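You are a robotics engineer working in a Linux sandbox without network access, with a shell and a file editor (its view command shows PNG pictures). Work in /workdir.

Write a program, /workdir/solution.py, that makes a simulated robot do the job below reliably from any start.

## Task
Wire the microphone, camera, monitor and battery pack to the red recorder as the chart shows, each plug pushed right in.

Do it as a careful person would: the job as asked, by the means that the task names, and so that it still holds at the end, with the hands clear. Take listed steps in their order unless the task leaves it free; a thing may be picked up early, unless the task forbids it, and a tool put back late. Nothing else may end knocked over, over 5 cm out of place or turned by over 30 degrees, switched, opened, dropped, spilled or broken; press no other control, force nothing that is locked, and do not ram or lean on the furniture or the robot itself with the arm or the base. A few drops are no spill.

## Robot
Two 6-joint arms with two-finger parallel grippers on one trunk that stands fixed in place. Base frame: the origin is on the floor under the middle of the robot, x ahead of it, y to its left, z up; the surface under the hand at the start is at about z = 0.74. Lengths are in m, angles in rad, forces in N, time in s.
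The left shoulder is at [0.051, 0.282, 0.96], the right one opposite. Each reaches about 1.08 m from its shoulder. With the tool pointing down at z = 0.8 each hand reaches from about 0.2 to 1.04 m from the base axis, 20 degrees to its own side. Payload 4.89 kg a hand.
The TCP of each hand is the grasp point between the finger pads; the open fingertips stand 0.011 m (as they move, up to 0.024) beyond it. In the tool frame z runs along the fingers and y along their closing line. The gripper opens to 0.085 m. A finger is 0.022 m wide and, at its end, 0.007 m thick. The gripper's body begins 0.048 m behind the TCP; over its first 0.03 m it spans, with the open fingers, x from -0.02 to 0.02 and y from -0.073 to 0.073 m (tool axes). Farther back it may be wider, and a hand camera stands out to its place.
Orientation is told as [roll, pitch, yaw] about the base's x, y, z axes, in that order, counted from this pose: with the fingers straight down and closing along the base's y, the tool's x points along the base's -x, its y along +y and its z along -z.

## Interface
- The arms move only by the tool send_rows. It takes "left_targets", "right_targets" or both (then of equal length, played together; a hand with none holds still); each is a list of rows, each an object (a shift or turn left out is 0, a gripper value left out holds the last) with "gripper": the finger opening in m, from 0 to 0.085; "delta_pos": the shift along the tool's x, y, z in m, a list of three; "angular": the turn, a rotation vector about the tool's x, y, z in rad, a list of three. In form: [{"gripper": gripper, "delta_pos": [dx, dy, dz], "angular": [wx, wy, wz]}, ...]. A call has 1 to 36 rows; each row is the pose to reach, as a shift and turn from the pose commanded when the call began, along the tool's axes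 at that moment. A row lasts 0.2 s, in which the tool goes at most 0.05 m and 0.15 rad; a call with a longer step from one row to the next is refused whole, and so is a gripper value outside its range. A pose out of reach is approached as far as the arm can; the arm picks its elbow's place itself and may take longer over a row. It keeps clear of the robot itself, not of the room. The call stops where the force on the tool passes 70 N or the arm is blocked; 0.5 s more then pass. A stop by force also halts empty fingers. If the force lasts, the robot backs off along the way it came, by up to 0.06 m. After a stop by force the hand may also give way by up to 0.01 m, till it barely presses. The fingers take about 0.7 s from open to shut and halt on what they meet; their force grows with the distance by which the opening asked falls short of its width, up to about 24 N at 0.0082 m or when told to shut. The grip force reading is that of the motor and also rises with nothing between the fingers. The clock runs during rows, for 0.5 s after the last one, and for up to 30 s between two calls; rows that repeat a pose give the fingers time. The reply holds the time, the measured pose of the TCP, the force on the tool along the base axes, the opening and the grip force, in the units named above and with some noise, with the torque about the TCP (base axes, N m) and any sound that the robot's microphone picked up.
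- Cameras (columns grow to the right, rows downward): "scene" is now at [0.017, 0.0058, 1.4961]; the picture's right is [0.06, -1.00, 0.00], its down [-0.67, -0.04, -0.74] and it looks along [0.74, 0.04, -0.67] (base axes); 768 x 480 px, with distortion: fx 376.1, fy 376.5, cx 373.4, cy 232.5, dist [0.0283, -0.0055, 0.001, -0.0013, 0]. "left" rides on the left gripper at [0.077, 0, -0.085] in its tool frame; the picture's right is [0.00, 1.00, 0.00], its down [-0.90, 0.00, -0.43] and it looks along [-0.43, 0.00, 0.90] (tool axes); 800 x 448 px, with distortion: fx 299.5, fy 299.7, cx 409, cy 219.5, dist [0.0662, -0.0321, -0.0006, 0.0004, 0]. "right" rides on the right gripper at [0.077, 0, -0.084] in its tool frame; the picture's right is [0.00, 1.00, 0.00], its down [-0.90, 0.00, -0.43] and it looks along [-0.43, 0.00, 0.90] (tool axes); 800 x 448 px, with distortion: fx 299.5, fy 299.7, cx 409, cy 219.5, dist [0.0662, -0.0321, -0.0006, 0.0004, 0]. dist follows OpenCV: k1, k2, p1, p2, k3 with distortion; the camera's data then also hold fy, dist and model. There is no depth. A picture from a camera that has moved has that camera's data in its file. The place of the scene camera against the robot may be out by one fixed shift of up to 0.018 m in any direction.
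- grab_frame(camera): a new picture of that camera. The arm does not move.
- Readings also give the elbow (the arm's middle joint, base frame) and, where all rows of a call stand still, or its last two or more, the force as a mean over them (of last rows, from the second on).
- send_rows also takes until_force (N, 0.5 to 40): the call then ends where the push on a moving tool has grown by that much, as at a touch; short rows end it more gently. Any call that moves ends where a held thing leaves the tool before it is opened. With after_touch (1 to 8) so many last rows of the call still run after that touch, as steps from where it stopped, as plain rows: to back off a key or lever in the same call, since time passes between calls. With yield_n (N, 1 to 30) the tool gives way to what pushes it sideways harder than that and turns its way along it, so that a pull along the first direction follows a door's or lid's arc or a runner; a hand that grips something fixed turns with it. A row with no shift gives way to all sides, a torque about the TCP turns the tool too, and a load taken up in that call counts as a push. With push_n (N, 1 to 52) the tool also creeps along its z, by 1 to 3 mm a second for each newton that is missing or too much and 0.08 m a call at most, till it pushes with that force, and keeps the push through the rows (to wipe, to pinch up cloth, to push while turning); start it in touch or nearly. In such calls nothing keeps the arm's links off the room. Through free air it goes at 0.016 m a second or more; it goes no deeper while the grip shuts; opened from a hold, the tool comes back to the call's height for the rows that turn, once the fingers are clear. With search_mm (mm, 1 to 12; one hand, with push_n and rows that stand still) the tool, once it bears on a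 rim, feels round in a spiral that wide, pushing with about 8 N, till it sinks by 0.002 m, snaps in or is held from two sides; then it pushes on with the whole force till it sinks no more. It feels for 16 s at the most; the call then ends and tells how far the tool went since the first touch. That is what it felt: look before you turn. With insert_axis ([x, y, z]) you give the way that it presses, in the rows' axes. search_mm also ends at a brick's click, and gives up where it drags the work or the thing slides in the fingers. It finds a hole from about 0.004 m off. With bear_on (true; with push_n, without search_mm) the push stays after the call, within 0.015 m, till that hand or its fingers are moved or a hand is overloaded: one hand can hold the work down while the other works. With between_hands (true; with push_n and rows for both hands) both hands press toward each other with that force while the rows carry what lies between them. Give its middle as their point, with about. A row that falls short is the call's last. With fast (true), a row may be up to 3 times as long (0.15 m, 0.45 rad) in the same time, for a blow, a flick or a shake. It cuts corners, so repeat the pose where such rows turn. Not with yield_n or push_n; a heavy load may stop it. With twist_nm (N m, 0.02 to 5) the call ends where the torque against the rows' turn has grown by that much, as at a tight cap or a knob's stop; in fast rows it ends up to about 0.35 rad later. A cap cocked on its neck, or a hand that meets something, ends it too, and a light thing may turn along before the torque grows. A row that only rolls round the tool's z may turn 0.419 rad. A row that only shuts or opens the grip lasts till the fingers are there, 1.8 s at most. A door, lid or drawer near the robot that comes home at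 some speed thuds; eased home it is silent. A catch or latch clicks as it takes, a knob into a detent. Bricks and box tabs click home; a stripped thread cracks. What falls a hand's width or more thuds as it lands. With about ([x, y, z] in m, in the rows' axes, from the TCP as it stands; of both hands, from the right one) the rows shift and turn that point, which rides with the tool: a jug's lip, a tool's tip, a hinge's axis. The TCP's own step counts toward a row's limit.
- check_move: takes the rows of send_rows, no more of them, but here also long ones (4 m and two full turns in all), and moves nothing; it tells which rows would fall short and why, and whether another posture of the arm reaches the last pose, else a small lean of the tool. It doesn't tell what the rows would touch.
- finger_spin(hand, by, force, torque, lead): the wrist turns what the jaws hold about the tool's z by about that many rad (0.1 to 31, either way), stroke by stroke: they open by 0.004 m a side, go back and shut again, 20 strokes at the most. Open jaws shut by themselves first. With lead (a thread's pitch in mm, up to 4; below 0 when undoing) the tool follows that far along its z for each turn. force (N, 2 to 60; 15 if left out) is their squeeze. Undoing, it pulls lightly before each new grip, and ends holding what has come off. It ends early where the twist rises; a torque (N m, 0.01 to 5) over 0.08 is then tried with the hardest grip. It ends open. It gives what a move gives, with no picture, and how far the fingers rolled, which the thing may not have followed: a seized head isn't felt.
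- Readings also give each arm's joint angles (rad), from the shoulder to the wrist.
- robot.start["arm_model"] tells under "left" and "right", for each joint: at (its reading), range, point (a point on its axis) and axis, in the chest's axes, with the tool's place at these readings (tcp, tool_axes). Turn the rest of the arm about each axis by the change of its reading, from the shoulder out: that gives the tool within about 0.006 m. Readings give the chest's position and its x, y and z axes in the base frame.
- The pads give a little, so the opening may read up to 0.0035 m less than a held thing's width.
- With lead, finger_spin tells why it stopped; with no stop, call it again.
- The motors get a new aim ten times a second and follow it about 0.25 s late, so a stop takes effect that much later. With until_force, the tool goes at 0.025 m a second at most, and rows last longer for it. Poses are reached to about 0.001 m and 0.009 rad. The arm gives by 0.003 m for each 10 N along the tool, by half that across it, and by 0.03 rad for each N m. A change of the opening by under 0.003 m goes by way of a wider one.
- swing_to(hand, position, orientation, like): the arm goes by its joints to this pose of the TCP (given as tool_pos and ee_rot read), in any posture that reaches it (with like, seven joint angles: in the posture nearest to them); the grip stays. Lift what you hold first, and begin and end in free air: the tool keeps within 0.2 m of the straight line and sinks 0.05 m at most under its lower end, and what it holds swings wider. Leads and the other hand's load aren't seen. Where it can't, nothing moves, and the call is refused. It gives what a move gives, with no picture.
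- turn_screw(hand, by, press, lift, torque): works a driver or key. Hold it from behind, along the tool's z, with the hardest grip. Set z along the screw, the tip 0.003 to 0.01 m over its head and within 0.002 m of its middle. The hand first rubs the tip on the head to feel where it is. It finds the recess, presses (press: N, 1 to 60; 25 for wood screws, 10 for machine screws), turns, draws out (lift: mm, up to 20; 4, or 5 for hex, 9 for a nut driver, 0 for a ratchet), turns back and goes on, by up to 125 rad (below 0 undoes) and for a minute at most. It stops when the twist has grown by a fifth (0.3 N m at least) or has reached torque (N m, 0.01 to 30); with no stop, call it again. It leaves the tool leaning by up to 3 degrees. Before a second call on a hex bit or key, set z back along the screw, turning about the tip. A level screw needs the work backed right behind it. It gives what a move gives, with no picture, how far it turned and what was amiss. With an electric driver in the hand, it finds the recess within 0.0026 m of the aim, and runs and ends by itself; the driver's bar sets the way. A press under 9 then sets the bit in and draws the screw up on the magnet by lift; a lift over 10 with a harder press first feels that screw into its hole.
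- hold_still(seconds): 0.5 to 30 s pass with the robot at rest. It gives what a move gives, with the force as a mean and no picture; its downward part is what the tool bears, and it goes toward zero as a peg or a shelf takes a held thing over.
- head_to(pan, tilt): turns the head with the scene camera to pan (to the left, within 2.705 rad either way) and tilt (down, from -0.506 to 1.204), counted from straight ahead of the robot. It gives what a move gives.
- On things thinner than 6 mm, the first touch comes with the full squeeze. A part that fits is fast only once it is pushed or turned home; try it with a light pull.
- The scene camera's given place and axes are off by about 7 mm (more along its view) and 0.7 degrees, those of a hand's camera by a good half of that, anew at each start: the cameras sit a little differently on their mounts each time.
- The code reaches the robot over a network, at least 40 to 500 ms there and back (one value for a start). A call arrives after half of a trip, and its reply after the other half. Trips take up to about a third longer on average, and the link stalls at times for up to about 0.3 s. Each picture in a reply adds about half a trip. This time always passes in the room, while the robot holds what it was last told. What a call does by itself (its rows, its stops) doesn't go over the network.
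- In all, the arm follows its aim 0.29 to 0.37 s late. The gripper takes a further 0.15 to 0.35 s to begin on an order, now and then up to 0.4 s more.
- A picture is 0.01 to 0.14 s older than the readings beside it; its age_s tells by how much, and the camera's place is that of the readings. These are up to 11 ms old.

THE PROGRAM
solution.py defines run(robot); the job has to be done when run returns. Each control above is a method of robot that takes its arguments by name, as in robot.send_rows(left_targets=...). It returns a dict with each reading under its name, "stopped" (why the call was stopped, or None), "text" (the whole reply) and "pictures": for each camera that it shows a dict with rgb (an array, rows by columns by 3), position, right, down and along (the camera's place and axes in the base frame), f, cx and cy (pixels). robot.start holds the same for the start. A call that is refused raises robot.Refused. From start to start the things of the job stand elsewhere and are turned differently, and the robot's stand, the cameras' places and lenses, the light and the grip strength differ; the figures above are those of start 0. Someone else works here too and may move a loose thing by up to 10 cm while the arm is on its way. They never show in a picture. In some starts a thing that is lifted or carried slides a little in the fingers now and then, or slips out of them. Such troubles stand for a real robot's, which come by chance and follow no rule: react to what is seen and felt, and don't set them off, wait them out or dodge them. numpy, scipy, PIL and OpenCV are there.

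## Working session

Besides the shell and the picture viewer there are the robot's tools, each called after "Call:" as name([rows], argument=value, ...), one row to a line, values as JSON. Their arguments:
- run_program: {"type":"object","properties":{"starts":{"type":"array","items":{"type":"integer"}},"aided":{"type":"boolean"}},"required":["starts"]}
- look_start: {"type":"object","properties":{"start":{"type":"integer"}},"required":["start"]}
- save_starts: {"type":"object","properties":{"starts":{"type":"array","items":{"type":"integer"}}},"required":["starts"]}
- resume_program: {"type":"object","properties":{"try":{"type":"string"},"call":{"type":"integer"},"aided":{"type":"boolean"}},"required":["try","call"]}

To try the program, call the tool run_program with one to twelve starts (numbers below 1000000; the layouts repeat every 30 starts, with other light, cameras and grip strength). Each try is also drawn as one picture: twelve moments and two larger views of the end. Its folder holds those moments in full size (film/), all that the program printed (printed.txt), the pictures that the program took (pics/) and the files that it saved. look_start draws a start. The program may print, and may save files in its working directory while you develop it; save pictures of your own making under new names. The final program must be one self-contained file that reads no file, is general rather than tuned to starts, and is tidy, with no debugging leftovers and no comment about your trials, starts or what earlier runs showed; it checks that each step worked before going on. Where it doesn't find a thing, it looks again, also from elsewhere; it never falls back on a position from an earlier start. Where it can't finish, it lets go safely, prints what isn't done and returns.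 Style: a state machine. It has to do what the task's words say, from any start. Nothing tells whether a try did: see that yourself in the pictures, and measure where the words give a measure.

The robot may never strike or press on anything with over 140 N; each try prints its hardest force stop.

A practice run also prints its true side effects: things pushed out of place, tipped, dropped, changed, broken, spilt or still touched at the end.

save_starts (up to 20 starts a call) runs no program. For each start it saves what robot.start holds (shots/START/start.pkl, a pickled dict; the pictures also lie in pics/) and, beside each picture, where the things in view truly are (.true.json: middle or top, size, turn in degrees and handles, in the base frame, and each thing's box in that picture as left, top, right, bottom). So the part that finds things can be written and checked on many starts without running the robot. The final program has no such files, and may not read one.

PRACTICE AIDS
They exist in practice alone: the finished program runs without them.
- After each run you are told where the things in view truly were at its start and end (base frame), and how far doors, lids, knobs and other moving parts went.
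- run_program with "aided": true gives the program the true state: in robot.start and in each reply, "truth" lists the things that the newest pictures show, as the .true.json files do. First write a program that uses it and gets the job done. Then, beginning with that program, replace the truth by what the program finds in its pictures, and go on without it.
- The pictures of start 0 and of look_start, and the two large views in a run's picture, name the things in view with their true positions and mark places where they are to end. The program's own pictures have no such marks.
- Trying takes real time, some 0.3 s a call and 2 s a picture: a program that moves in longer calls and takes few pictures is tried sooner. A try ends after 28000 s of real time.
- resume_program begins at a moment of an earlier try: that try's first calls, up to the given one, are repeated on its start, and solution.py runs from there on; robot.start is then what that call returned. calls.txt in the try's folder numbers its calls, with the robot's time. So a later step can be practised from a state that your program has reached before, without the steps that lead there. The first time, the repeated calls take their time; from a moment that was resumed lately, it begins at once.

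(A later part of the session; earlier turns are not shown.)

View /workdir/view/a.png

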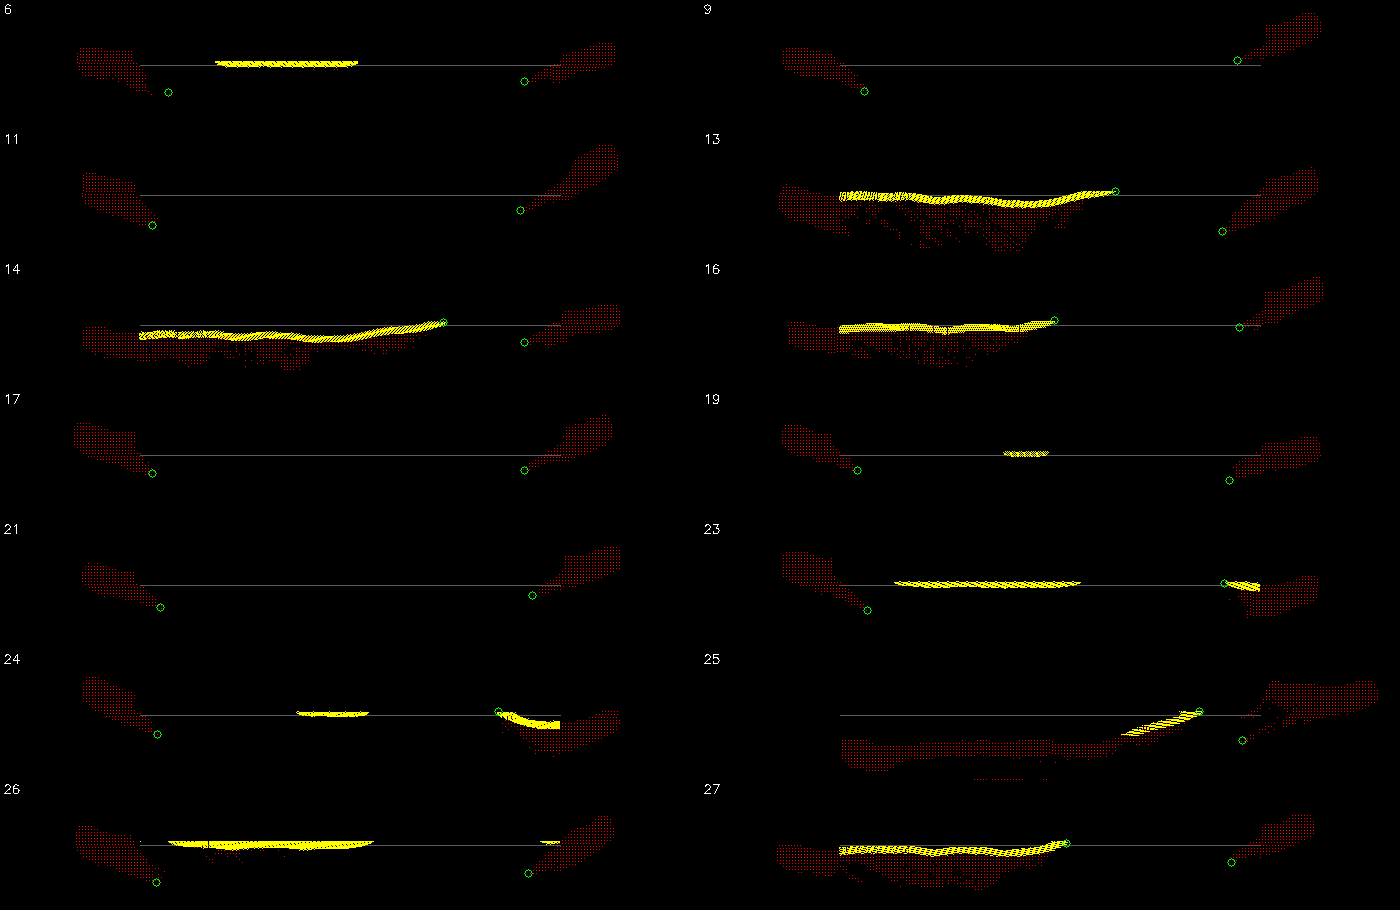

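```bash
cd /workdir; wc -l src/*; cat src/g3_snags.py
```

```text
   175 src/a_head.py
   114 src/b_arm.py
   151 src/c_route.py
   181 src/d_view.py
   116 src/e1_devices.py
    60 src/e2_room.py
   232 src/e3_leads.py
    97 src/f_robot.py
   118 src/g1_plan.py
   253 src/g2_scene.py
   213 src/g3_snags.py
   466 src/h_job.py
  2176 total
# ------------------------------------------------------ leads that are caught

# Ways for a held plug: ahead and outward from the middle of the chart's foot, height over
# the table, and the plug's heading in degrees from outward round toward the robot.
ROUND_CORNER = [(-0.012, 0.25, 0.002, 20), (-0.026, 0.236, 0.010, 50), (-0.034, 0.218, 0.016, 80),
                (-0.036, 0.198, 0.018, 105)]
ALONG_FOOT = [(-0.015, 0.25, 0, 25), (-0.032, 0.225, 0, 70), (-0.034, 0.195, 0, 105), (-0.032, 0.16, 0, 125),
              (-0.03, 0.12, 0.01, 135), (-0.03, 0.06, 0.01, 135), (-0.03, 0.18, 0.004, 45)]
LED_ROUND = 0.135   # how far out the lead enters the chart after its plug has gone along the foot
LEANS, ROLLS = np.radians(range(-60, 61, 10)), np.radians(range(-165, 166, 15))
CLASP = 0.04        # the opening of fingers that carry a device between them


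@dataclass
class Snag:
    """A lead that is caught under a device, or in the chart; the dicts go by the hand on each side."""
    colour: str
    thing: str
    ends: dict             # the plug
    entries: dict = None   # how far out from the chart's middle the lead goes in
    free: dict = None      # the length of the lead from the plug to there

    @property
    def both_ends(self):
        return min(self.entries.values()) > CHART_WIDTH / 2 - 0.045

    @property
    def hand(self):
        """The hand that is to peel the lead out of the chart."""
        return "left" if self.both_ends else max(self.entries, key=self.entries.get)

    def peeling(self, chart):
        """A way that keeps the lead square to the chart's foot, and the length that is free at its end."""
        hand, plug = self.hand, self.ends[self.hand]
        entry, far_entry = self.entries[hand], LED_ROUND if self.both_ends else self.entries[OTHER[hand]]
        u, ahead, height = chart.local(plug.p)
        x, y, _ = plug.R[:, 2] @ chart.R
        heading = np.degrees(np.arctan2(SIDE[hand] * -x, -y))
        way = [(min(ahead, -0.025), -SIDE[hand] * u, height + 0.015, 90 - heading)]
        if entry > CHART_WIDTH / 2 - 0.02 and ahead > -0.03:
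            way = ROUND_CORNER
        lengths = np.arange(self.free[hand] + 0.015, LEADS[self.colour].length + 0.02, 0.022)
        angles = np.interp(lengths, (0.05, 0.4), (108, 83))
        heights = np.minimum(0.42 * lengths, 0.095)
        reach = np.sqrt(lengths ** 2 - heights ** 2)
        outs = entry + self.free[hand] - lengths + reach * np.cos(np.radians(angles))
        line = np.column_stack([0.005 - reach * np.sin(np.radians(angles)), np.maximum(outs, -0.11), heights, angles])
        return np.vstack([way, line]), self.free[hand] + entry + far_entry


def ends_of(plugs):
    return dict(zip(HANDS, sorted(plugs, key=lambda plug: -plug.p[1])))


def depth_under(name, poses, places):
    """How far the deepest of some places lies inside a device's footprint; below 0 if outside."""
    _, half_u, _, half_v, _ = SOLIDS[name][0]
    u, v, _ = np.moveaxis(poses.inverse().points(places), -1, 0)
    return np.minimum(half_u - np.abs(u), half_v - np.abs(v)).max(-1)


def device_snags(scene):
    """Leads that lie straight, and yet across a device's footprint."""
    for colour, plugs in scene.loose.items():
        if len(plugs) == 2 and distance(plugs[0].p, plugs[1].p) > LEADS[colour].length + 0.02:
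            for name, pose in scene.room.devices.items():
                if depth_under(name, pose, np.linspace(plugs[0].p, plugs[1].p, 100)) > 0.012:
                    yield Snag(colour, name, ends_of(plugs))


def along_foot(sights, chart, colour):
    """Places on the table close before the chart where a lead's colour is seen."""
    strip, shape = chart @ Pose(np.array([-CHART_WIDTH / 2, -0.02, 0.002]), np.eye(3)), (420, 24)
    tints, weights = 0, 1e-3
    for sight in sights:
        laid, weight = sight.view.on_plane(sight.tints[colour] / TINT_UNIT, strip, 0.001, shape)
        free, depth = lay(sight.depth, sight.view.homography(strip, 0.001), shape, cv2.INTER_NEAREST)
        tints, weights = tints + laid * weight * (depth < free), weights + weight * (depth < free)
    j, i = np.nonzero(tints / weights > 0.6)
    return strip.points(0.001 * np.column_stack([i, j, 0 * i]))


def chart_snags(scene, sights):
    """Leads that can be followed from both plugs to the chart, and no further."""
    chart, half = scene.room.chart, CHART_WIDTH / 2
    for colour, plugs in scene.loose.items():
        if len(plugs) < 2:
            continue
        ends = ends_of(plugs)
        seen = np.vstack([scene.cables[colour], along_foot(sights, chart, colour)])
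        places = np.vstack([[ends[hand].p for hand in HANDS], 0.004 * np.unique(np.round(seen / 0.004), axis=0)])
        tree = cKDTree(places)
        lengths = dijkstra(tree.sparse_distance_matrix(tree, 0.022), indices=[0, 1])
        last = np.argmax(np.nan_to_num(lengths, posinf=0), 1)
        u, ahead, _ = chart.local(places[last]).T
        outs = u * [-1, 1]
        if np.isinf(lengths[0, 1]) and ahead.min() > -0.015 and outs.max() < half + 0.05 and outs.sum() > 0.02:
            entries = np.minimum(outs, half)
            free = lengths[[0, 1], last] + outs - entries
            yield Snag(colour, "chart", ends, dict(zip(HANDS, entries)), dict(zip(HANDS, free)))


def way_points(chart, hand, way):
    """Places and headings along a way, in the base frame and at short steps."""
    way = np.array(way, float)
    steps = np.maximum(distance(way[1:, :3], way[:-1, :3]) / 0.035, np.abs(np.diff(way[:, 3])) / 32)
    legs = [np.linspace(a, b, int(count) + 2)[1:] for a, b, count in zip(way, way[1:], steps)]
    ahead, out, height, heading = np.vstack([way[0], *legs]).T
    heading = np.radians(heading)
    return (chart.points(np.column_stack([-SIDE[hand] * out, ahead, height + 0.002])),
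            np.column_stack([-SIDE[hand] * np.cos(heading), -np.sin(heading), 0 * heading]) @ chart.R.T)


def turning_cost(angles):
    return 2 * angles ** 2 + 6 * angles ** 4


class Haul:
    """Every lean and wrist roll that a hand may have while its fingertips follow a way."""

    def __init__(self, hand, chart, way, obstacles):
        self.hand, self.angles = hand, combinations(LEANS, LEANS, ROLLS).T
        self.places, headings = way_points(chart, hand, way)
        self.stages, fingers = [], leaning_direction(self.angles[:, :2])
        for place, heading in zip(self.places, headings):
            poses = from_coordinates(hand, np.column_stack([place - FINGERTIP * fingers, self.angles]))
            poses = poses.shifted(np.outer(fingertip_drop(poses.R, THICK), UP))
            centres, radii, room = arm_balls(hand, poses, body_balls(THICK))
            cost = nearness(obstacles.clearance(centres, radii) - 0.008, 0.006) + nearness(room - 0.004, 0.002)
            self.stages.append((poses, cost, heading, place[2] - TABLE))

    def plan(self, move):
        """The cost of taking a held plug along the way, and the best tool poses for it."""
        values, later = [], np.zeros((len(LEANS), len(LEANS), len(ROLLS)))
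        for poses, cost, heading, height in reversed(self.stages):
            plug = poses.R @ move.grasp.held.R
            slope, twist = np.abs(plug[:, 2, 2]), 1 - plug[:, 2] @ move.plug.R[2]
            # Close to the chart little cable is free to bend, so that the heading counts most there.
            cost = cost + (12 if height < 0.03 else 2) * (1 - plug[..., 2] @ heading) + twist
            cost += 300 * np.maximum(0.028 * slope - 0.004 - height, 0)
            later = cost.reshape(later.shape) + later
            values.insert(0, later.ravel())
            for axis, angles in enumerate((LEANS, LEANS, ROLLS)):
                turns = turning_cost(np.subtract.outer(angles, angles))
                later = np.moveaxis((np.moveaxis(later, axis, -1)[..., None, :] + turns).min(-1), -1, axis)
        angles, totals, path = to_coordinates(self.hand, move.grasp.tool)[3:], [], []
        for value, (poses, *_) in zip(values, self.stages):
            value = value + turning_cost(self.angles - angles).sum(1)
            angles = self.angles[np.argmin(value)]
            totals.append(value.min())
            path.append(poses[np.argmin(value)])
        return totals[0], path


def plan_hold(hand, chart, obstacles):
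    """A pose for the shut fingers low on the chart's face, leaning away from the other hand."""
    across, lean, bearing, roll = combinations(np.arange(0, 0.115, 0.014), np.radians(range(25, 61, 5)),
                                               np.radians(range(-10, 71, 10)), np.arange(4) * np.pi / 2)
    places = chart_panel(chart).points(np.column_stack([-SIDE[hand] * across, 0 * across + 0.045, 0 * across]))
    z = leaning_direction(np.column_stack([np.cos(bearing), -SIDE[hand] * np.sin(bearing)]) * lean[:, None])
    poses = Pose(places - FINGERTIP * z, frame(z, -AHEAD) @ turn(UP, roll))
    cost = 20 * np.abs(across - 0.06) + z[:, 2] + 2 * np.abs(z[:, 1] + 0.4 * SIDE[hand])
    cost += pose_cost(hand, poses, body_balls(0), obstacles)
    cost += HOPELESS * (arm_balls(hand, poses.shifted(0.015 * z), body_balls(0))[2] < 0.003)
    if cost.min() > HOPELESS:
        raise Trouble(f"the {hand} hand finds no place to hold the chart")
    return poses[np.argmin(cost)]


def spot_before_chart(move, chart, obstacles):
    """Where to lay a freed plug: well out, so that its lead lies straight along the chart's foot."""
    out, ahead = combinations(np.arange(0.22, 0.33, 0.01), (-0.012, -0.018, -0.024, -0.03))
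    spots = chart @ Pose(np.column_stack([-SIDE[move.hand] * out, ahead, 0 * out + THICK / 2]),
                         frame(-SIDE[move.hand] * AHEAD, UP))
    cost = 40 * np.abs(out - abs(chart.local(move.plug.p)[0]) - 0.02) + 40 * np.abs(ahead + 0.018)
    cost += pose_cost(move.hand, laying(move.grasp, move.plug, spots), body_balls(0.022), obstacles)
    cost += nearness(obstacles.clearance(spots.points([(0, 0, 0), (0, 0, 0.02)]), 0.016, table=False), 0.003)
    return spots.shifted(0)[np.argmin(cost)]


def clear_place(scene, snag):
    """A pose, little shifted and turned, at which a device stands clear of all leads."""
    du, dv, yaw = combinations(np.arange(-0.02, 0.021, 0.005), np.arange(-0.046, 0.047, 0.002),
                               np.radians(range(-24, 25, 3)))
    poses = scene.room.devices[snag.thing] @ Pose(np.column_stack([du, dv, 0 * du]), turn(UP, yaw))
    places = [np.linspace(*(plug.p for plug in plugs), 60) for plugs in scene.loose.values() if len(plugs) == 2]
    for name, pose in scene.room.devices.items():
        if name != snag.thing:
            u0, u1, v0, v1, _ = SOLIDS[name][0]
            corners = pose.points([(u0 - 0.02, v0, 0), (u1 + 0.02, v0, 0), (u1 + 0.02, v1, 0), (u0 - 0.02, v1, 0)])
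            places += list(np.linspace(corners, np.roll(corners, 1, 0), 10))
    gap = -depth_under(snag.thing, poses, np.vstack(places))
    cost = nearness(gap - 0.011, 0.004) + (np.hypot(du, dv) / 0.042) ** 8 + (yaw / 0.4) ** 4
    return poses[np.argmin(cost)]


def plan_clasp(hand, scene, name, places, other_arm):
    """A tool pose in a device's axes, with both fingertips on its end, that suits some places of it."""
    _, half_u, _, _, top = SOLIDS[name][0]
    lean, tilt, flip = combinations(np.radians(range(20, 61, 5)), np.radians(range(-30, 31, 10)), (0, np.pi))
    R = turn(AHEAD, tilt) @ turn(LEFT, -SIDE[hand] * lean) @ turn(UP, flip) @ FINGERS_DOWN
    edge = np.array([-SIDE[hand] * half_u, 0, top - 0.007]) - np.outer(np.abs(R[:, 2, 1]), UP) * CLASP / 2
    tool = Pose(edge - 0.011 * R[..., 0] * np.sign(SIDE[hand] * R[:, :1, 0]) - FINGERTIP * R[..., 2], R)
    cost = 3 * np.abs(lean - 0.6) + 4 * np.abs(tilt)
    for place in places:
        room = Room(scene.room.chart, {**scene.room.devices, name: place})
        obstacles = replace(scene, room=room).obstacles(other_arm)
        beside = place @ tool.shifted(-0.004 * SIDE[hand] * AHEAD)
        cost += pose_cost(hand, beside, body_balls(CLASP), obstacles)
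        cost += nearness(obstacles.clearance(beside.points(finger_balls(CLASP)[:, :3]), 0.004), 0.002)
    if cost.min() > HOPELESS:
        raise Trouble(f"the {hand} hand cannot get at the {name}")
    return tool[np.argmin(cost)]
```

```bash
cd /workdir; cat src/h_job.py
```

```text
# ------------------------------------------------------------ the state machine

# Poses for taking pictures, given as PARK is.
SURVEY = [(0.68, 0.28, 1.02, 0, 0, 0), (0.78, 0.20, 1.0, 0, 0, 75), (0.80, 0.14, 1.0, -25, 0, 0),
          (0.87, 0.24, 1.0, 0, -25, -35), (0.82, 0.32, 1.0, 0, 0, -80), (0.66, 0.32, 1.0, 0, 22, -20)]
# These are counted from the chart's foot.
LOOKS = [(-0.18, 0.22, 1.01, -20, 5, 20), (-0.06, 0.30, 1.01, -5, -30, -85),
         (-0.30, 0.17, 1.02, -10, -25, -5)]
MORE_LOOKS = [(-0.04, 0.17, 1.0, -25, -30, -80), (-0.17, 0.36, 1.0, 0, -10, -50),
              (-0.27, 0.15, 1.0, -5, -15, -15)]
SETBACKS = 40      # troubles and shifts of plugs, in all
TROUBLES = 12      # in a row
SNAG_TRIES = 3
PULL_LIMIT, SQUEEZE = 30, 14   # in N
LIFT = 0.016


def expect(stopped):
    if stopped:
        raise Trouble(f"a move was stopped: {stopped}")


class Job:
    """Each state is a method that does one step, checks it and returns the next state."""

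    def __init__(self, robot):
        self.arms, self.rng = Arms(robot), np.random.default_rng(0)
        self.mounts = self.scene = self.move = self.snag = None
        self.snags, self.snag_tries = [], {}
        self.held = {}        # by hand, the move whose plug is in its fingers
        self.history = []     # the moves that put no plug into its socket
        self.setbacks = 0
        self.troubles = 0     # since the last move that went well

    def run(self):
        state = self.survey
        while state and self.setbacks < SETBACKS + 4 and self.troubles < TROUBLES:
            try:
                state = state()
            except Trouble as trouble:
                print(f"{state.__name__}: {trouble}")
                self.setbacks += 1
                self.troubles += 1
                state = self.recover
        missing = self.scene.open_sockets() if self.scene else SOCKETS
        print("Not done: " + ", ".join(map(str, missing)) if missing else "All four leads are wired.")

    # ---- looking

    def arm(self, hand):
        return arm_at(hand, self.arms.pose(hand), hand_balls(self.arms.opening(hand)))

    def view(self, hand):
        pose = self.arms.pose(hand)
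        view = View(hand, self.arms.picture(hand), pose, self.arms.opening(hand),
                    np.vstack([arm_at(hand, pose, np.zeros((0, 4))), self.arm(OTHER[hand])]))
        return view.calibrate(self.mounts[hand]) if self.mounts else view

    def tour(self, stations, origin=(0, 0, 0)):
        """Take both hands through poses high over the table, with a picture at each."""
        views = []
        for hand in HANDS:
            self.shut(hand)
        for values in stations:
            aside = self.rng.uniform((-0.04, -0.02, 0), (0, 0.02, 0.02)) * (self.troubles > 1)
            paths = {hand: straight_path(self.arms.pose(hand), station(hand, values, origin + aside))
                     for hand in HANDS}
            expect(self.arms.follow(paths, settle=1))
            views += [self.view(hand) for hand in HANDS]
        return views

    def read_leads(self, views):
        """Find the leads in the views; a pop that no empty socket explains puts all plugs in doubt."""
        scene, sights = self.scene, [Sight(view, self.scene.room) for view in views]
        if scene.update(sights, self.arms.pops) < self.arms.pops:
            scene.doubted = list(scene.plugged)
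        self.arms.pops = 0
        self.snags = [] if scene.plugged else [*device_snags(scene), *chart_snags(scene, sights)]

    # ---- moving

    def obstacles(self, hand, colour=None, plug=None):
        return self.scene.obstacles(self.arm(OTHER[hand]), colour, plug)

    def travel(self, hand, goal, tool, obstacles, opening=None, tether=None):
        """Go by a clear route; close to cables go by feel, and turn back if one catches."""
        arms = self.arms
        path = find_route(hand, arms.pose(hand), goal, tool, obstacles, self.rng, tether)
        if path is None:
            raise Trouble(f"no clear way for the {hand} hand")
        wary = maximum_filter1d(obstacles.cable_clearance(*arm_balls(hand, path, tool)[:2]) < 0.005, 13)
        cuts = np.unique(np.r_[0, np.flatnonzero(np.diff(wary)), len(wary) - 1])
        for first, last in zip(cuts, cuts[1:]):
            feel = {"until_force": min(4 + 2 * self.troubles, 20)} if wary[last] else {}
            stopped = arms.follow({hand: path[first:last + 1]}, opening, settle=1, **feel)
            if stopped:
                reached = first + np.argmin(distance(path.p[first:last + 1], arms.pose(hand).p))
                arms.follow({hand: path[max(reached, 1)::-1]}, pace=0.7)
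                expect(stopped)

    def travel_empty(self, hand, goal):
        if distance(self.arms.pose(hand).p, goal.p) > 0.01:
            self.travel(hand, goal, hand_balls(self.arms.opening(hand)), self.obstacles(hand))

    def carry(self, move, goal):
        kind, other_end = LEADS[move.colour], self.scene.other_end(move.colour, move.plug)
        slack = max(kind.length - 0.08, *(distance(end.p + FINGERTIP * end.R[:, 2], other_end)
                                          for end in (goal, self.arms.pose(move.hand))))
        self.travel(move.hand, goal, carrying(move.grasp, kind),
                    self.obstacles(move.hand, move.colour), tether=(other_end, slack))
        self.check_hold(move)

    def shut(self, hand):
        """Close an empty hand."""
        if self.arms.opening(hand) > 0.002 and self.arms.grip(hand, 0.0) > 0.003:
            self.arms.grip(hand, 0.05)
            raise Trouble(f"the {hand} hand is not empty")

    def back_off(self, hand):
        """Draw an empty hand back along its fingers as far as there is room; by feel, once clear of a plug."""
        pose = self.arms.pose(hand)
        poses = pose.shifted(-np.outer(np.arange(0, 0.061, 0.01), pose.R[:, 2]))
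        centres, radii, room = arm_balls(hand, poses, body_balls(self.arms.opening(hand)))
        gap = self.obstacles(hand).clearance(centres, radii)
        free = np.cumprod((room >= min(room[0], 0.003)) & (gap >= min(gap[0], 0.005) - 0.001))
        self.arms.line(hand, poses[min(free.sum() - 1, 3)], pace=0.4)
        if free.sum() > 4:
            self.arms.line(hand, poses[free.sum() - 1], until_force=4 + 2 * self.troubles)

    def withdraw(self, hand):
        """Take an empty hand up to where it begins to look."""
        if self.arms.pose(hand).p[2] < 0.99:
            self.back_off(hand)
        self.travel_empty(hand, station(hand, LOOKS[0], level(self.scene.room.chart.p)))

    # ---- handling a plug

    def check_hold(self, move):
        if self.arms.opening(move.hand) < min(move.grasp.width, THICK) - 0.004:
            raise Trouble(f"the {move.colour} plug is not in the fingers")

    def reach_for(self, move):
        """Bring the open fingers before the plug, and see that it still lies there."""
        hand, grasp = move.hand, move.grasp
        self.travel(hand, grasp.tool.shifted(-STAND_OFF * grasp.tool.R[:, 2]), hand_balls(grasp.opening),
                    self.obstacles(hand, move.colour, move.plug), grasp.opening)
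        plug = confirm_plug(Sight(self.view(hand), self.scene.room), move.colour, move.plug)
        if plug is None and not any(move.likeness(earlier) for earlier in self.history[-1:]):
            raise Trouble(f"the {move.colour} plug is not where it was seen")
        if plug and grasp.width > CABLE:
            grasp.tool, move.plug = plug @ move.plug.inverse() @ grasp.tool, plug

    def close_on(self, move):
        """Put the fingers round the plug and close them."""
        arms, hand, grasp = self.arms, move.hand, move.grasp
        along = grasp.tool.R[:, 2]
        expect(arms.line_exactly(hand, grasp.tool.shifted(-0.02 * along)))
        arms.line(hand, grasp.tool, until_force=5, settle=1)
        if distance(arms.pose(hand).p, grasp.tool.p) > 0.004:
            raise Trouble("the fingers met something on their way to the plug")
        shallow = abs(grasp.roll) > 0.2 or grasp.width == CABLE
        if shallow:
            arms.grip(hand, grasp.width + 0.005)
            arms.shift(hand, -0.006 * UP, until_force=3)
        self.held[hand] = move
        for _ in range(2):
            if arms.grip(hand, 0.0) < grasp.width + 0.0007 or not shallow:
                break
            arms.grip(hand, arms.opening(hand) + 0.0035)
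            arms.shift(hand, 0.005 * along, until_force=5)
        else:
            arms.grip(hand, 0.0)
        self.check_hold(move)
        if arms.opening(hand) > LEADS[move.colour].width + 0.005:
            raise Trouble(f"the fingers hold more than the {move.colour} plug")
        grasp.held = Pose((arms.pose(hand).inverse() @ move.plug).p * [1, 0, 1], grasp.held.R)

    def learn_seat(self, move):
        """Tell from the opening how a flat plug sits in the fingers."""
        grasp, width = move.grasp, self.arms.opening(move.hand)
        flat = LEADS[move.colour].width
        if abs(width - grasp.width) > 0.005:
            grasp.held = Pose(grasp.held.p, grasp.held.R @ turn(UP, np.pi / 2))
            grasp.width = flat + THICK - grasp.width
            cost, move.spin = plan_insertion(move.hand, grasp, move.socket, self.scene.room,
                                             self.obstacles(move.hand, move.colour),
                                             self.scene.other_end(move.colour, move.plug))
            if cost > 30:
                raise Trouble(f"the {move.colour} plug sits the wrong way in the fingers")
        elif grasp.width == flat:
            askew = np.clip((width - flat) / 0.0063, 0, abs(grasp.roll)) * np.sign(grasp.roll)
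            grasp.held = Pose(grasp.held.p, grasp.held.R @ turn(UP, -askew))

    def tool_for_socket(self, height):
        move = self.move
        return (self.scene.room.seated(move.socket, move.spin) @ move.grasp.held.inverse()).shifted(height * UP)

    def put_down(self, move, goal):
        self.carry(move, goal.shifted(0.02 * UP))
        self.arms.line(move.hand, goal, until_force=4)

    def release(self, hand):
        move = self.held.pop(hand)
        self.arms.grip(hand, max(self.arms.opening(hand), move.grasp.width) + 0.01)
        self.scene.guess_lead(move)

    # ---- handling a caught lead

    def plan_haul(self, hand, way, other_arm):
        """The grasp on a caught lead's plug that serves best for taking it along a way."""
        scene, colour, plug = self.scene, self.snag.colour, self.snag.ends[hand]
        haul = Haul(hand, scene.room.chart, way, scene.obstacles(other_arm, colour))
        grasps = scene.grasps(hand, colour, plug, self.arm(OTHER[hand]), 90, FOR_SHIFTING)
        moves = [Move(hand, colour, plug, grasps[k], grasps.cost[k]) for k in np.argsort(grasps.cost)[:150:2]]
        for move in moves:
            move.cost += 0.4 * haul.plan(move)[0] + 3 * sum(move.likeness(earlier) for earlier in self.history)
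        if least_cost(moves) > HOPELESS:
            raise Trouble(f"the caught {colour} lead is out of reach")
        return cheapest(moves)

    def chart_hold(self, pulling_arm):
        """Where the free hand can hold the chart, clear of the way that the other hand will take."""
        chart, hand = self.scene.room.chart, self.snag.hand
        way = np.insert(way_points(chart, hand, self.snag.peeling(chart)[0])[0], 3, 0.01, axis=1)
        return plan_hold(OTHER[hand], chart, self.scene.obstacles(np.vstack([pulling_arm, way])))

    def drag(self, move, way, caught=np.inf):
        """Take a held plug along a way in short steps, until it runs free beyond a caught length."""
        arms, hand, chart = self.arms, move.hand, self.scene.room.chart
        haul = Haul(hand, chart, way, self.obstacles(hand, move.colour))
        for pose, place in zip(haul.plan(move)[1], haul.places):
            expect(arms.line(hand, pose, pace=0.35))
            self.check_hold(move)
            if arms.force(hand) > PULL_LIMIT:
                raise Trouble(f"the {move.colour} lead is stuck fast")
            if np.hypot(*chart.local(place)[1:]) > caught + 0.05 and arms.force(hand) < 2.5:
                break

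    def move_both(self, step, opening=None):
        """Take both hands slowly from their poses to what a function makes of each."""
        poses = {hand: self.arms.pose(hand) for hand in HANDS}
        paths = {hand: straight_path(pose, step(hand, pose)) for hand, pose in poses.items()}
        return self.arms.follow(paths, opening, pace=0.15)

    # ---- the states

    def survey(self):
        """Calibrate the cameras and find the devices, the chart and the leads."""
        self.mounts = self.scene = None
        views = self.tour(SURVEY)
        self.mounts, features = find_mounts(views)
        views = [view.calibrate(self.mounts[view.hand]) for view in views]
        devices = {name: locate(views, name, on_table(0.83, -0.03, -np.pi / 2), (0.55, 0.2))
                   for name in FACE}
        self.scene = Scene(Room(find_chart(views, features, devices["recorder"]), devices))
        self.read_leads(views)
        return self.choose if self.scene.all_seen() else self.look

    def look(self):
        """Find the devices, the cables and the loose plugs as they are now."""
        room, views = self.scene.room, []
        for stations in (LOOKS, MORE_LOOKS):
            views += self.tour(stations, level(room.chart.p))
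            for name, pose in room.devices.items():
                room.devices[name] = locate(views, name, pose, (0.13, 0.13))
            self.read_leads(views)
            if self.scene.all_seen():
                break
        return self.choose

    def choose(self):
        """Pick the next plug, the hand for it and the way to hold it."""
        scene = self.scene
        self.move = self.snag = None
        if self.setbacks >= SETBACKS:
            return self.finish
        while scene.doubted and not self.move:
            socket = scene.doubted.pop()
            self.move = scene.plan_press(socket) if socket in scene.plugged else None
        if self.move:
            return self.press_again
        if not scene.open_sockets():
            return self.finish
        for snag in self.snags:
            tries = self.snag_tries.get((snag.colour, snag.thing), 0)
            if tries < SNAG_TRIES:
                self.snag, self.snag_tries[snag.colour, snag.thing] = snag, tries + 1
                return self.take_caught if snag.thing == "chart" else self.clasp_device
        self.move = scene.plan(self.history)
        return self.take

    def take(self):
        """Take the plug and lift it."""
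        move = self.move
        self.travel_empty(OTHER[move.hand], station(OTHER[move.hand], PARK))
        self.reach_for(move)
        self.close_on(move)
        expect(self.arms.shift(move.hand, 0.03 * UP, pace=0.4))
        self.check_hold(move)
        if not move.socket:
            return self.lay_down
        if LEADS[move.colour].flat:
            self.learn_seat(move)
        return self.aim

    def aim(self):
        """Carry the plug over its socket, and see from close by where the socket is."""
        move, room = self.move, self.scene.room
        name = move.socket.device
        self.carry(move, self.tool_for_socket(HOVER))
        pose, fit = find_device([self.view(move.hand)], name, room.devices[name], (0.13, 0.13))
        if fit > DEVICE_FIT:
            before, room.devices[name] = room.mouth(move.socket), pose
            if distance(room.mouth(move.socket).p, before.p) > 0.015:
                raise Trouble(f"the {name} has moved")
        return self.insert

    def insert(self):
        """Feel the plug into its socket and push until it snaps home."""
        arms, move = self.arms, self.move
        above = self.tool_for_socket(LEADS[move.colour].tip + 0.008)
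        for search in (4, 6):
            expect(arms.line_exactly(move.hand, above, pace=0.6))
            for push in (16, 20):
                if arms.feel_down(move.hand, push, search):
                    self.scene.plugged[move.socket] = move.spin
                    return self.let_go
                self.check_hold(move)
            pops = arms.pops
            arms.shift(move.hand, (above.p[2] + 0.005 - arms.pose(move.hand).p[2]) * UP, pace=0.3)
            arms.pops = pops
        raise Trouble(f"the {move.socket} did not go in")

    def press_again(self):
        """Take hold of a plug that may have come loose in its socket, and push it home."""
        move = self.move
        self.travel_empty(OTHER[move.hand], station(OTHER[move.hand], PARK))
        self.reach_for(move)
        self.close_on(move)
        if self.arms.feel_down(move.hand, 16, 2):
            self.scene.doubted = []
        return self.let_go

    def lay_down(self):
        """Put the held plug on the table at the spot that was chosen for it."""
        move = self.move
        self.put_down(move, laying(move.grasp, move.plug, move.spot))
        self.history.append(move)
        self.setbacks += 1
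        return self.let_go

    def let_go(self):
        """Open the fingers and draw the hand back and up."""
        hand, self.move, self.troubles = self.move.hand, None, 0
        self.release(hand)
        self.withdraw(hand)
        return self.survey if self.snag else self.look

    def take_caught(self):
        """Take the plug by which a lead is to be drawn out from under the chart."""
        hand, other = self.snag.hand, OTHER[self.snag.hand]
        self.travel_empty(other, station(other, PARK))
        holding_arm = arm_at(other, self.chart_hold(parked_arm(hand)), hand_balls(0))
        self.move = move = self.plan_haul(hand, self.snag.peeling(self.scene.room.chart)[0], holding_arm)
        move.spot = spot_before_chart(move, self.scene.room.chart, self.obstacles(hand, move.colour))
        self.reach_for(move)
        self.close_on(move)
        move.grasp.tool = self.arms.pose(hand).shifted(0.001 * UP)
        self.arms.line(hand, move.grasp.tool)
        return self.lead_round if self.snag.both_ends else self.hold_chart

    def lead_round(self):
        """While one hand anchors its end, the other works the far end out along the chart's foot."""
        arms, snag, chart = self.arms, self.snag, self.scene.room.chart
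        hand = OTHER[snag.hand]
        far = self.plan_haul(hand, ALONG_FOOT, self.arm(snag.hand))
        self.reach_for(far)
        self.close_on(far)
        slack = abs(chart.local(self.move.plug.p)[0]) - CHART_WIDTH / 2 - 0.022
        arms.shift(snag.hand, SIDE[snag.hand] * slack * chart.R[:, 0], until_force=3)
        self.drag(far, ALONG_FOOT)
        self.release(hand)
        self.back_off(hand)
        return self.hold_chart

    def hold_chart(self):
        """Set the free hand's shut fingers on the chart, so that it stays where it is."""
        arms, hand = self.arms, OTHER[self.snag.hand]
        hold = self.chart_hold(self.arm(self.snag.hand))
        along = hold.R[:, 2]
        self.travel_empty(hand, hold.shifted(-0.04 * along))
        self.shut(hand)
        if not arms.line(hand, hold.shifted(0.012 * along), until_force=6) and arms.force(hand) < 2:
            raise Trouble("the chart was not felt")
        return self.draw_out

    def draw_out(self):
        """Peel the lead out from under the chart, which the other hand holds."""
        move, other = self.move, OTHER[self.move.hand]
        self.arms.line(move.hand, move.grasp.tool, pace=0.4)
        self.drag(move, *self.snag.peeling(self.scene.room.chart))
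        if self.arms.force(move.hand) > 4:
            raise Trouble(f"the {move.colour} lead is still caught")
        self.scene.cables[move.colour] = np.zeros((0, 3))
        self.back_off(other)
        self.travel_empty(other, station(other, PARK))
        return self.lay_down

    def clasp_device(self):
        """Squeeze the device that stands on a lead between the fingertips of both hands."""
        arms, name = self.arms, self.snag.thing
        place = self.scene.room.devices[name]
        inward = {hand: SIDE[hand] * place.R[:, 0] for hand in HANDS}
        for hand in HANDS:
            tool = place @ plan_clasp(hand, self.scene, name, (place, clear_place(self.scene, self.snag)),
                                      self.arm(OTHER[hand]))
            beside = tool.shifted(-0.004 * inward[hand])
            self.travel(hand, beside.shifted(-0.04 * tool.R[:, 2]), hand_balls(CLASP), self.obstacles(hand), CLASP)
            expect(arms.line(hand, beside, until_force=6))
        for _ in range(14):
            expect(self.move_both(lambda hand, pose: pose.shifted(0.0012 * inward[hand])))
            if min(arms.force(hand) for hand in HANDS) > SQUEEZE:
                return self.lift_off
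        raise Trouble(f"the {name} was not felt")

    def lift_off(self):
        """Lift the clasped device off the lead and set it down clear of it."""
        devices, name = self.scene.room.devices, self.snag.thing
        goal = clear_place(self.scene, self.snag)
        expect(self.move_both(lambda hand, pose: pose.shifted(LIFT * UP)))
        expect(self.move_both(lambda hand, pose: goal @ devices[name].inverse() @ pose))
        devices[name] = goal
        expect(self.move_both(lambda hand, pose: pose.shifted(-LIFT * UP)))
        self.move_both(lambda hand, pose: pose.shifted(-0.008 * SIDE[hand] * goal.R[:, 0]), CLASP + 0.006)
        for hand in HANDS:
            self.withdraw(hand)
        return self.survey

    def recover(self):
        """After trouble: put back what is held, get clear and look anew."""
        arms = self.arms
        if self.move:
            self.history.append(self.move)
        self.move = None
        if not self.scene:
            return self.survey
        for hand, move in reversed(list(self.held.items())):
            if arms.opening(hand) > 0.002 and distance(arms.pose(hand).p, move.grasp.tool.p) > 0.005:
                try:
                    self.put_down(move, move.grasp.tool)
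                except Trouble:
                    arms.shift(hand, (TABLE - arms.pose(hand).p[2]) * UP, until_force=4)
            self.release(hand)
        for hand in sorted(HANDS, key=lambda hand: -arms.pose(hand).p[2]):
            self.withdraw(hand)
        return self.survey if self.snag else self.look

    def finish(self):
        """Take both hands clear; a plug that pops meanwhile is seen to."""
        for hand in HANDS:
            self.travel_empty(hand, station(hand, PARK))
        return self.look if self.arms.pops and self.setbacks < SETBACKS else None


def run(robot):
    Job(robot).run()
```

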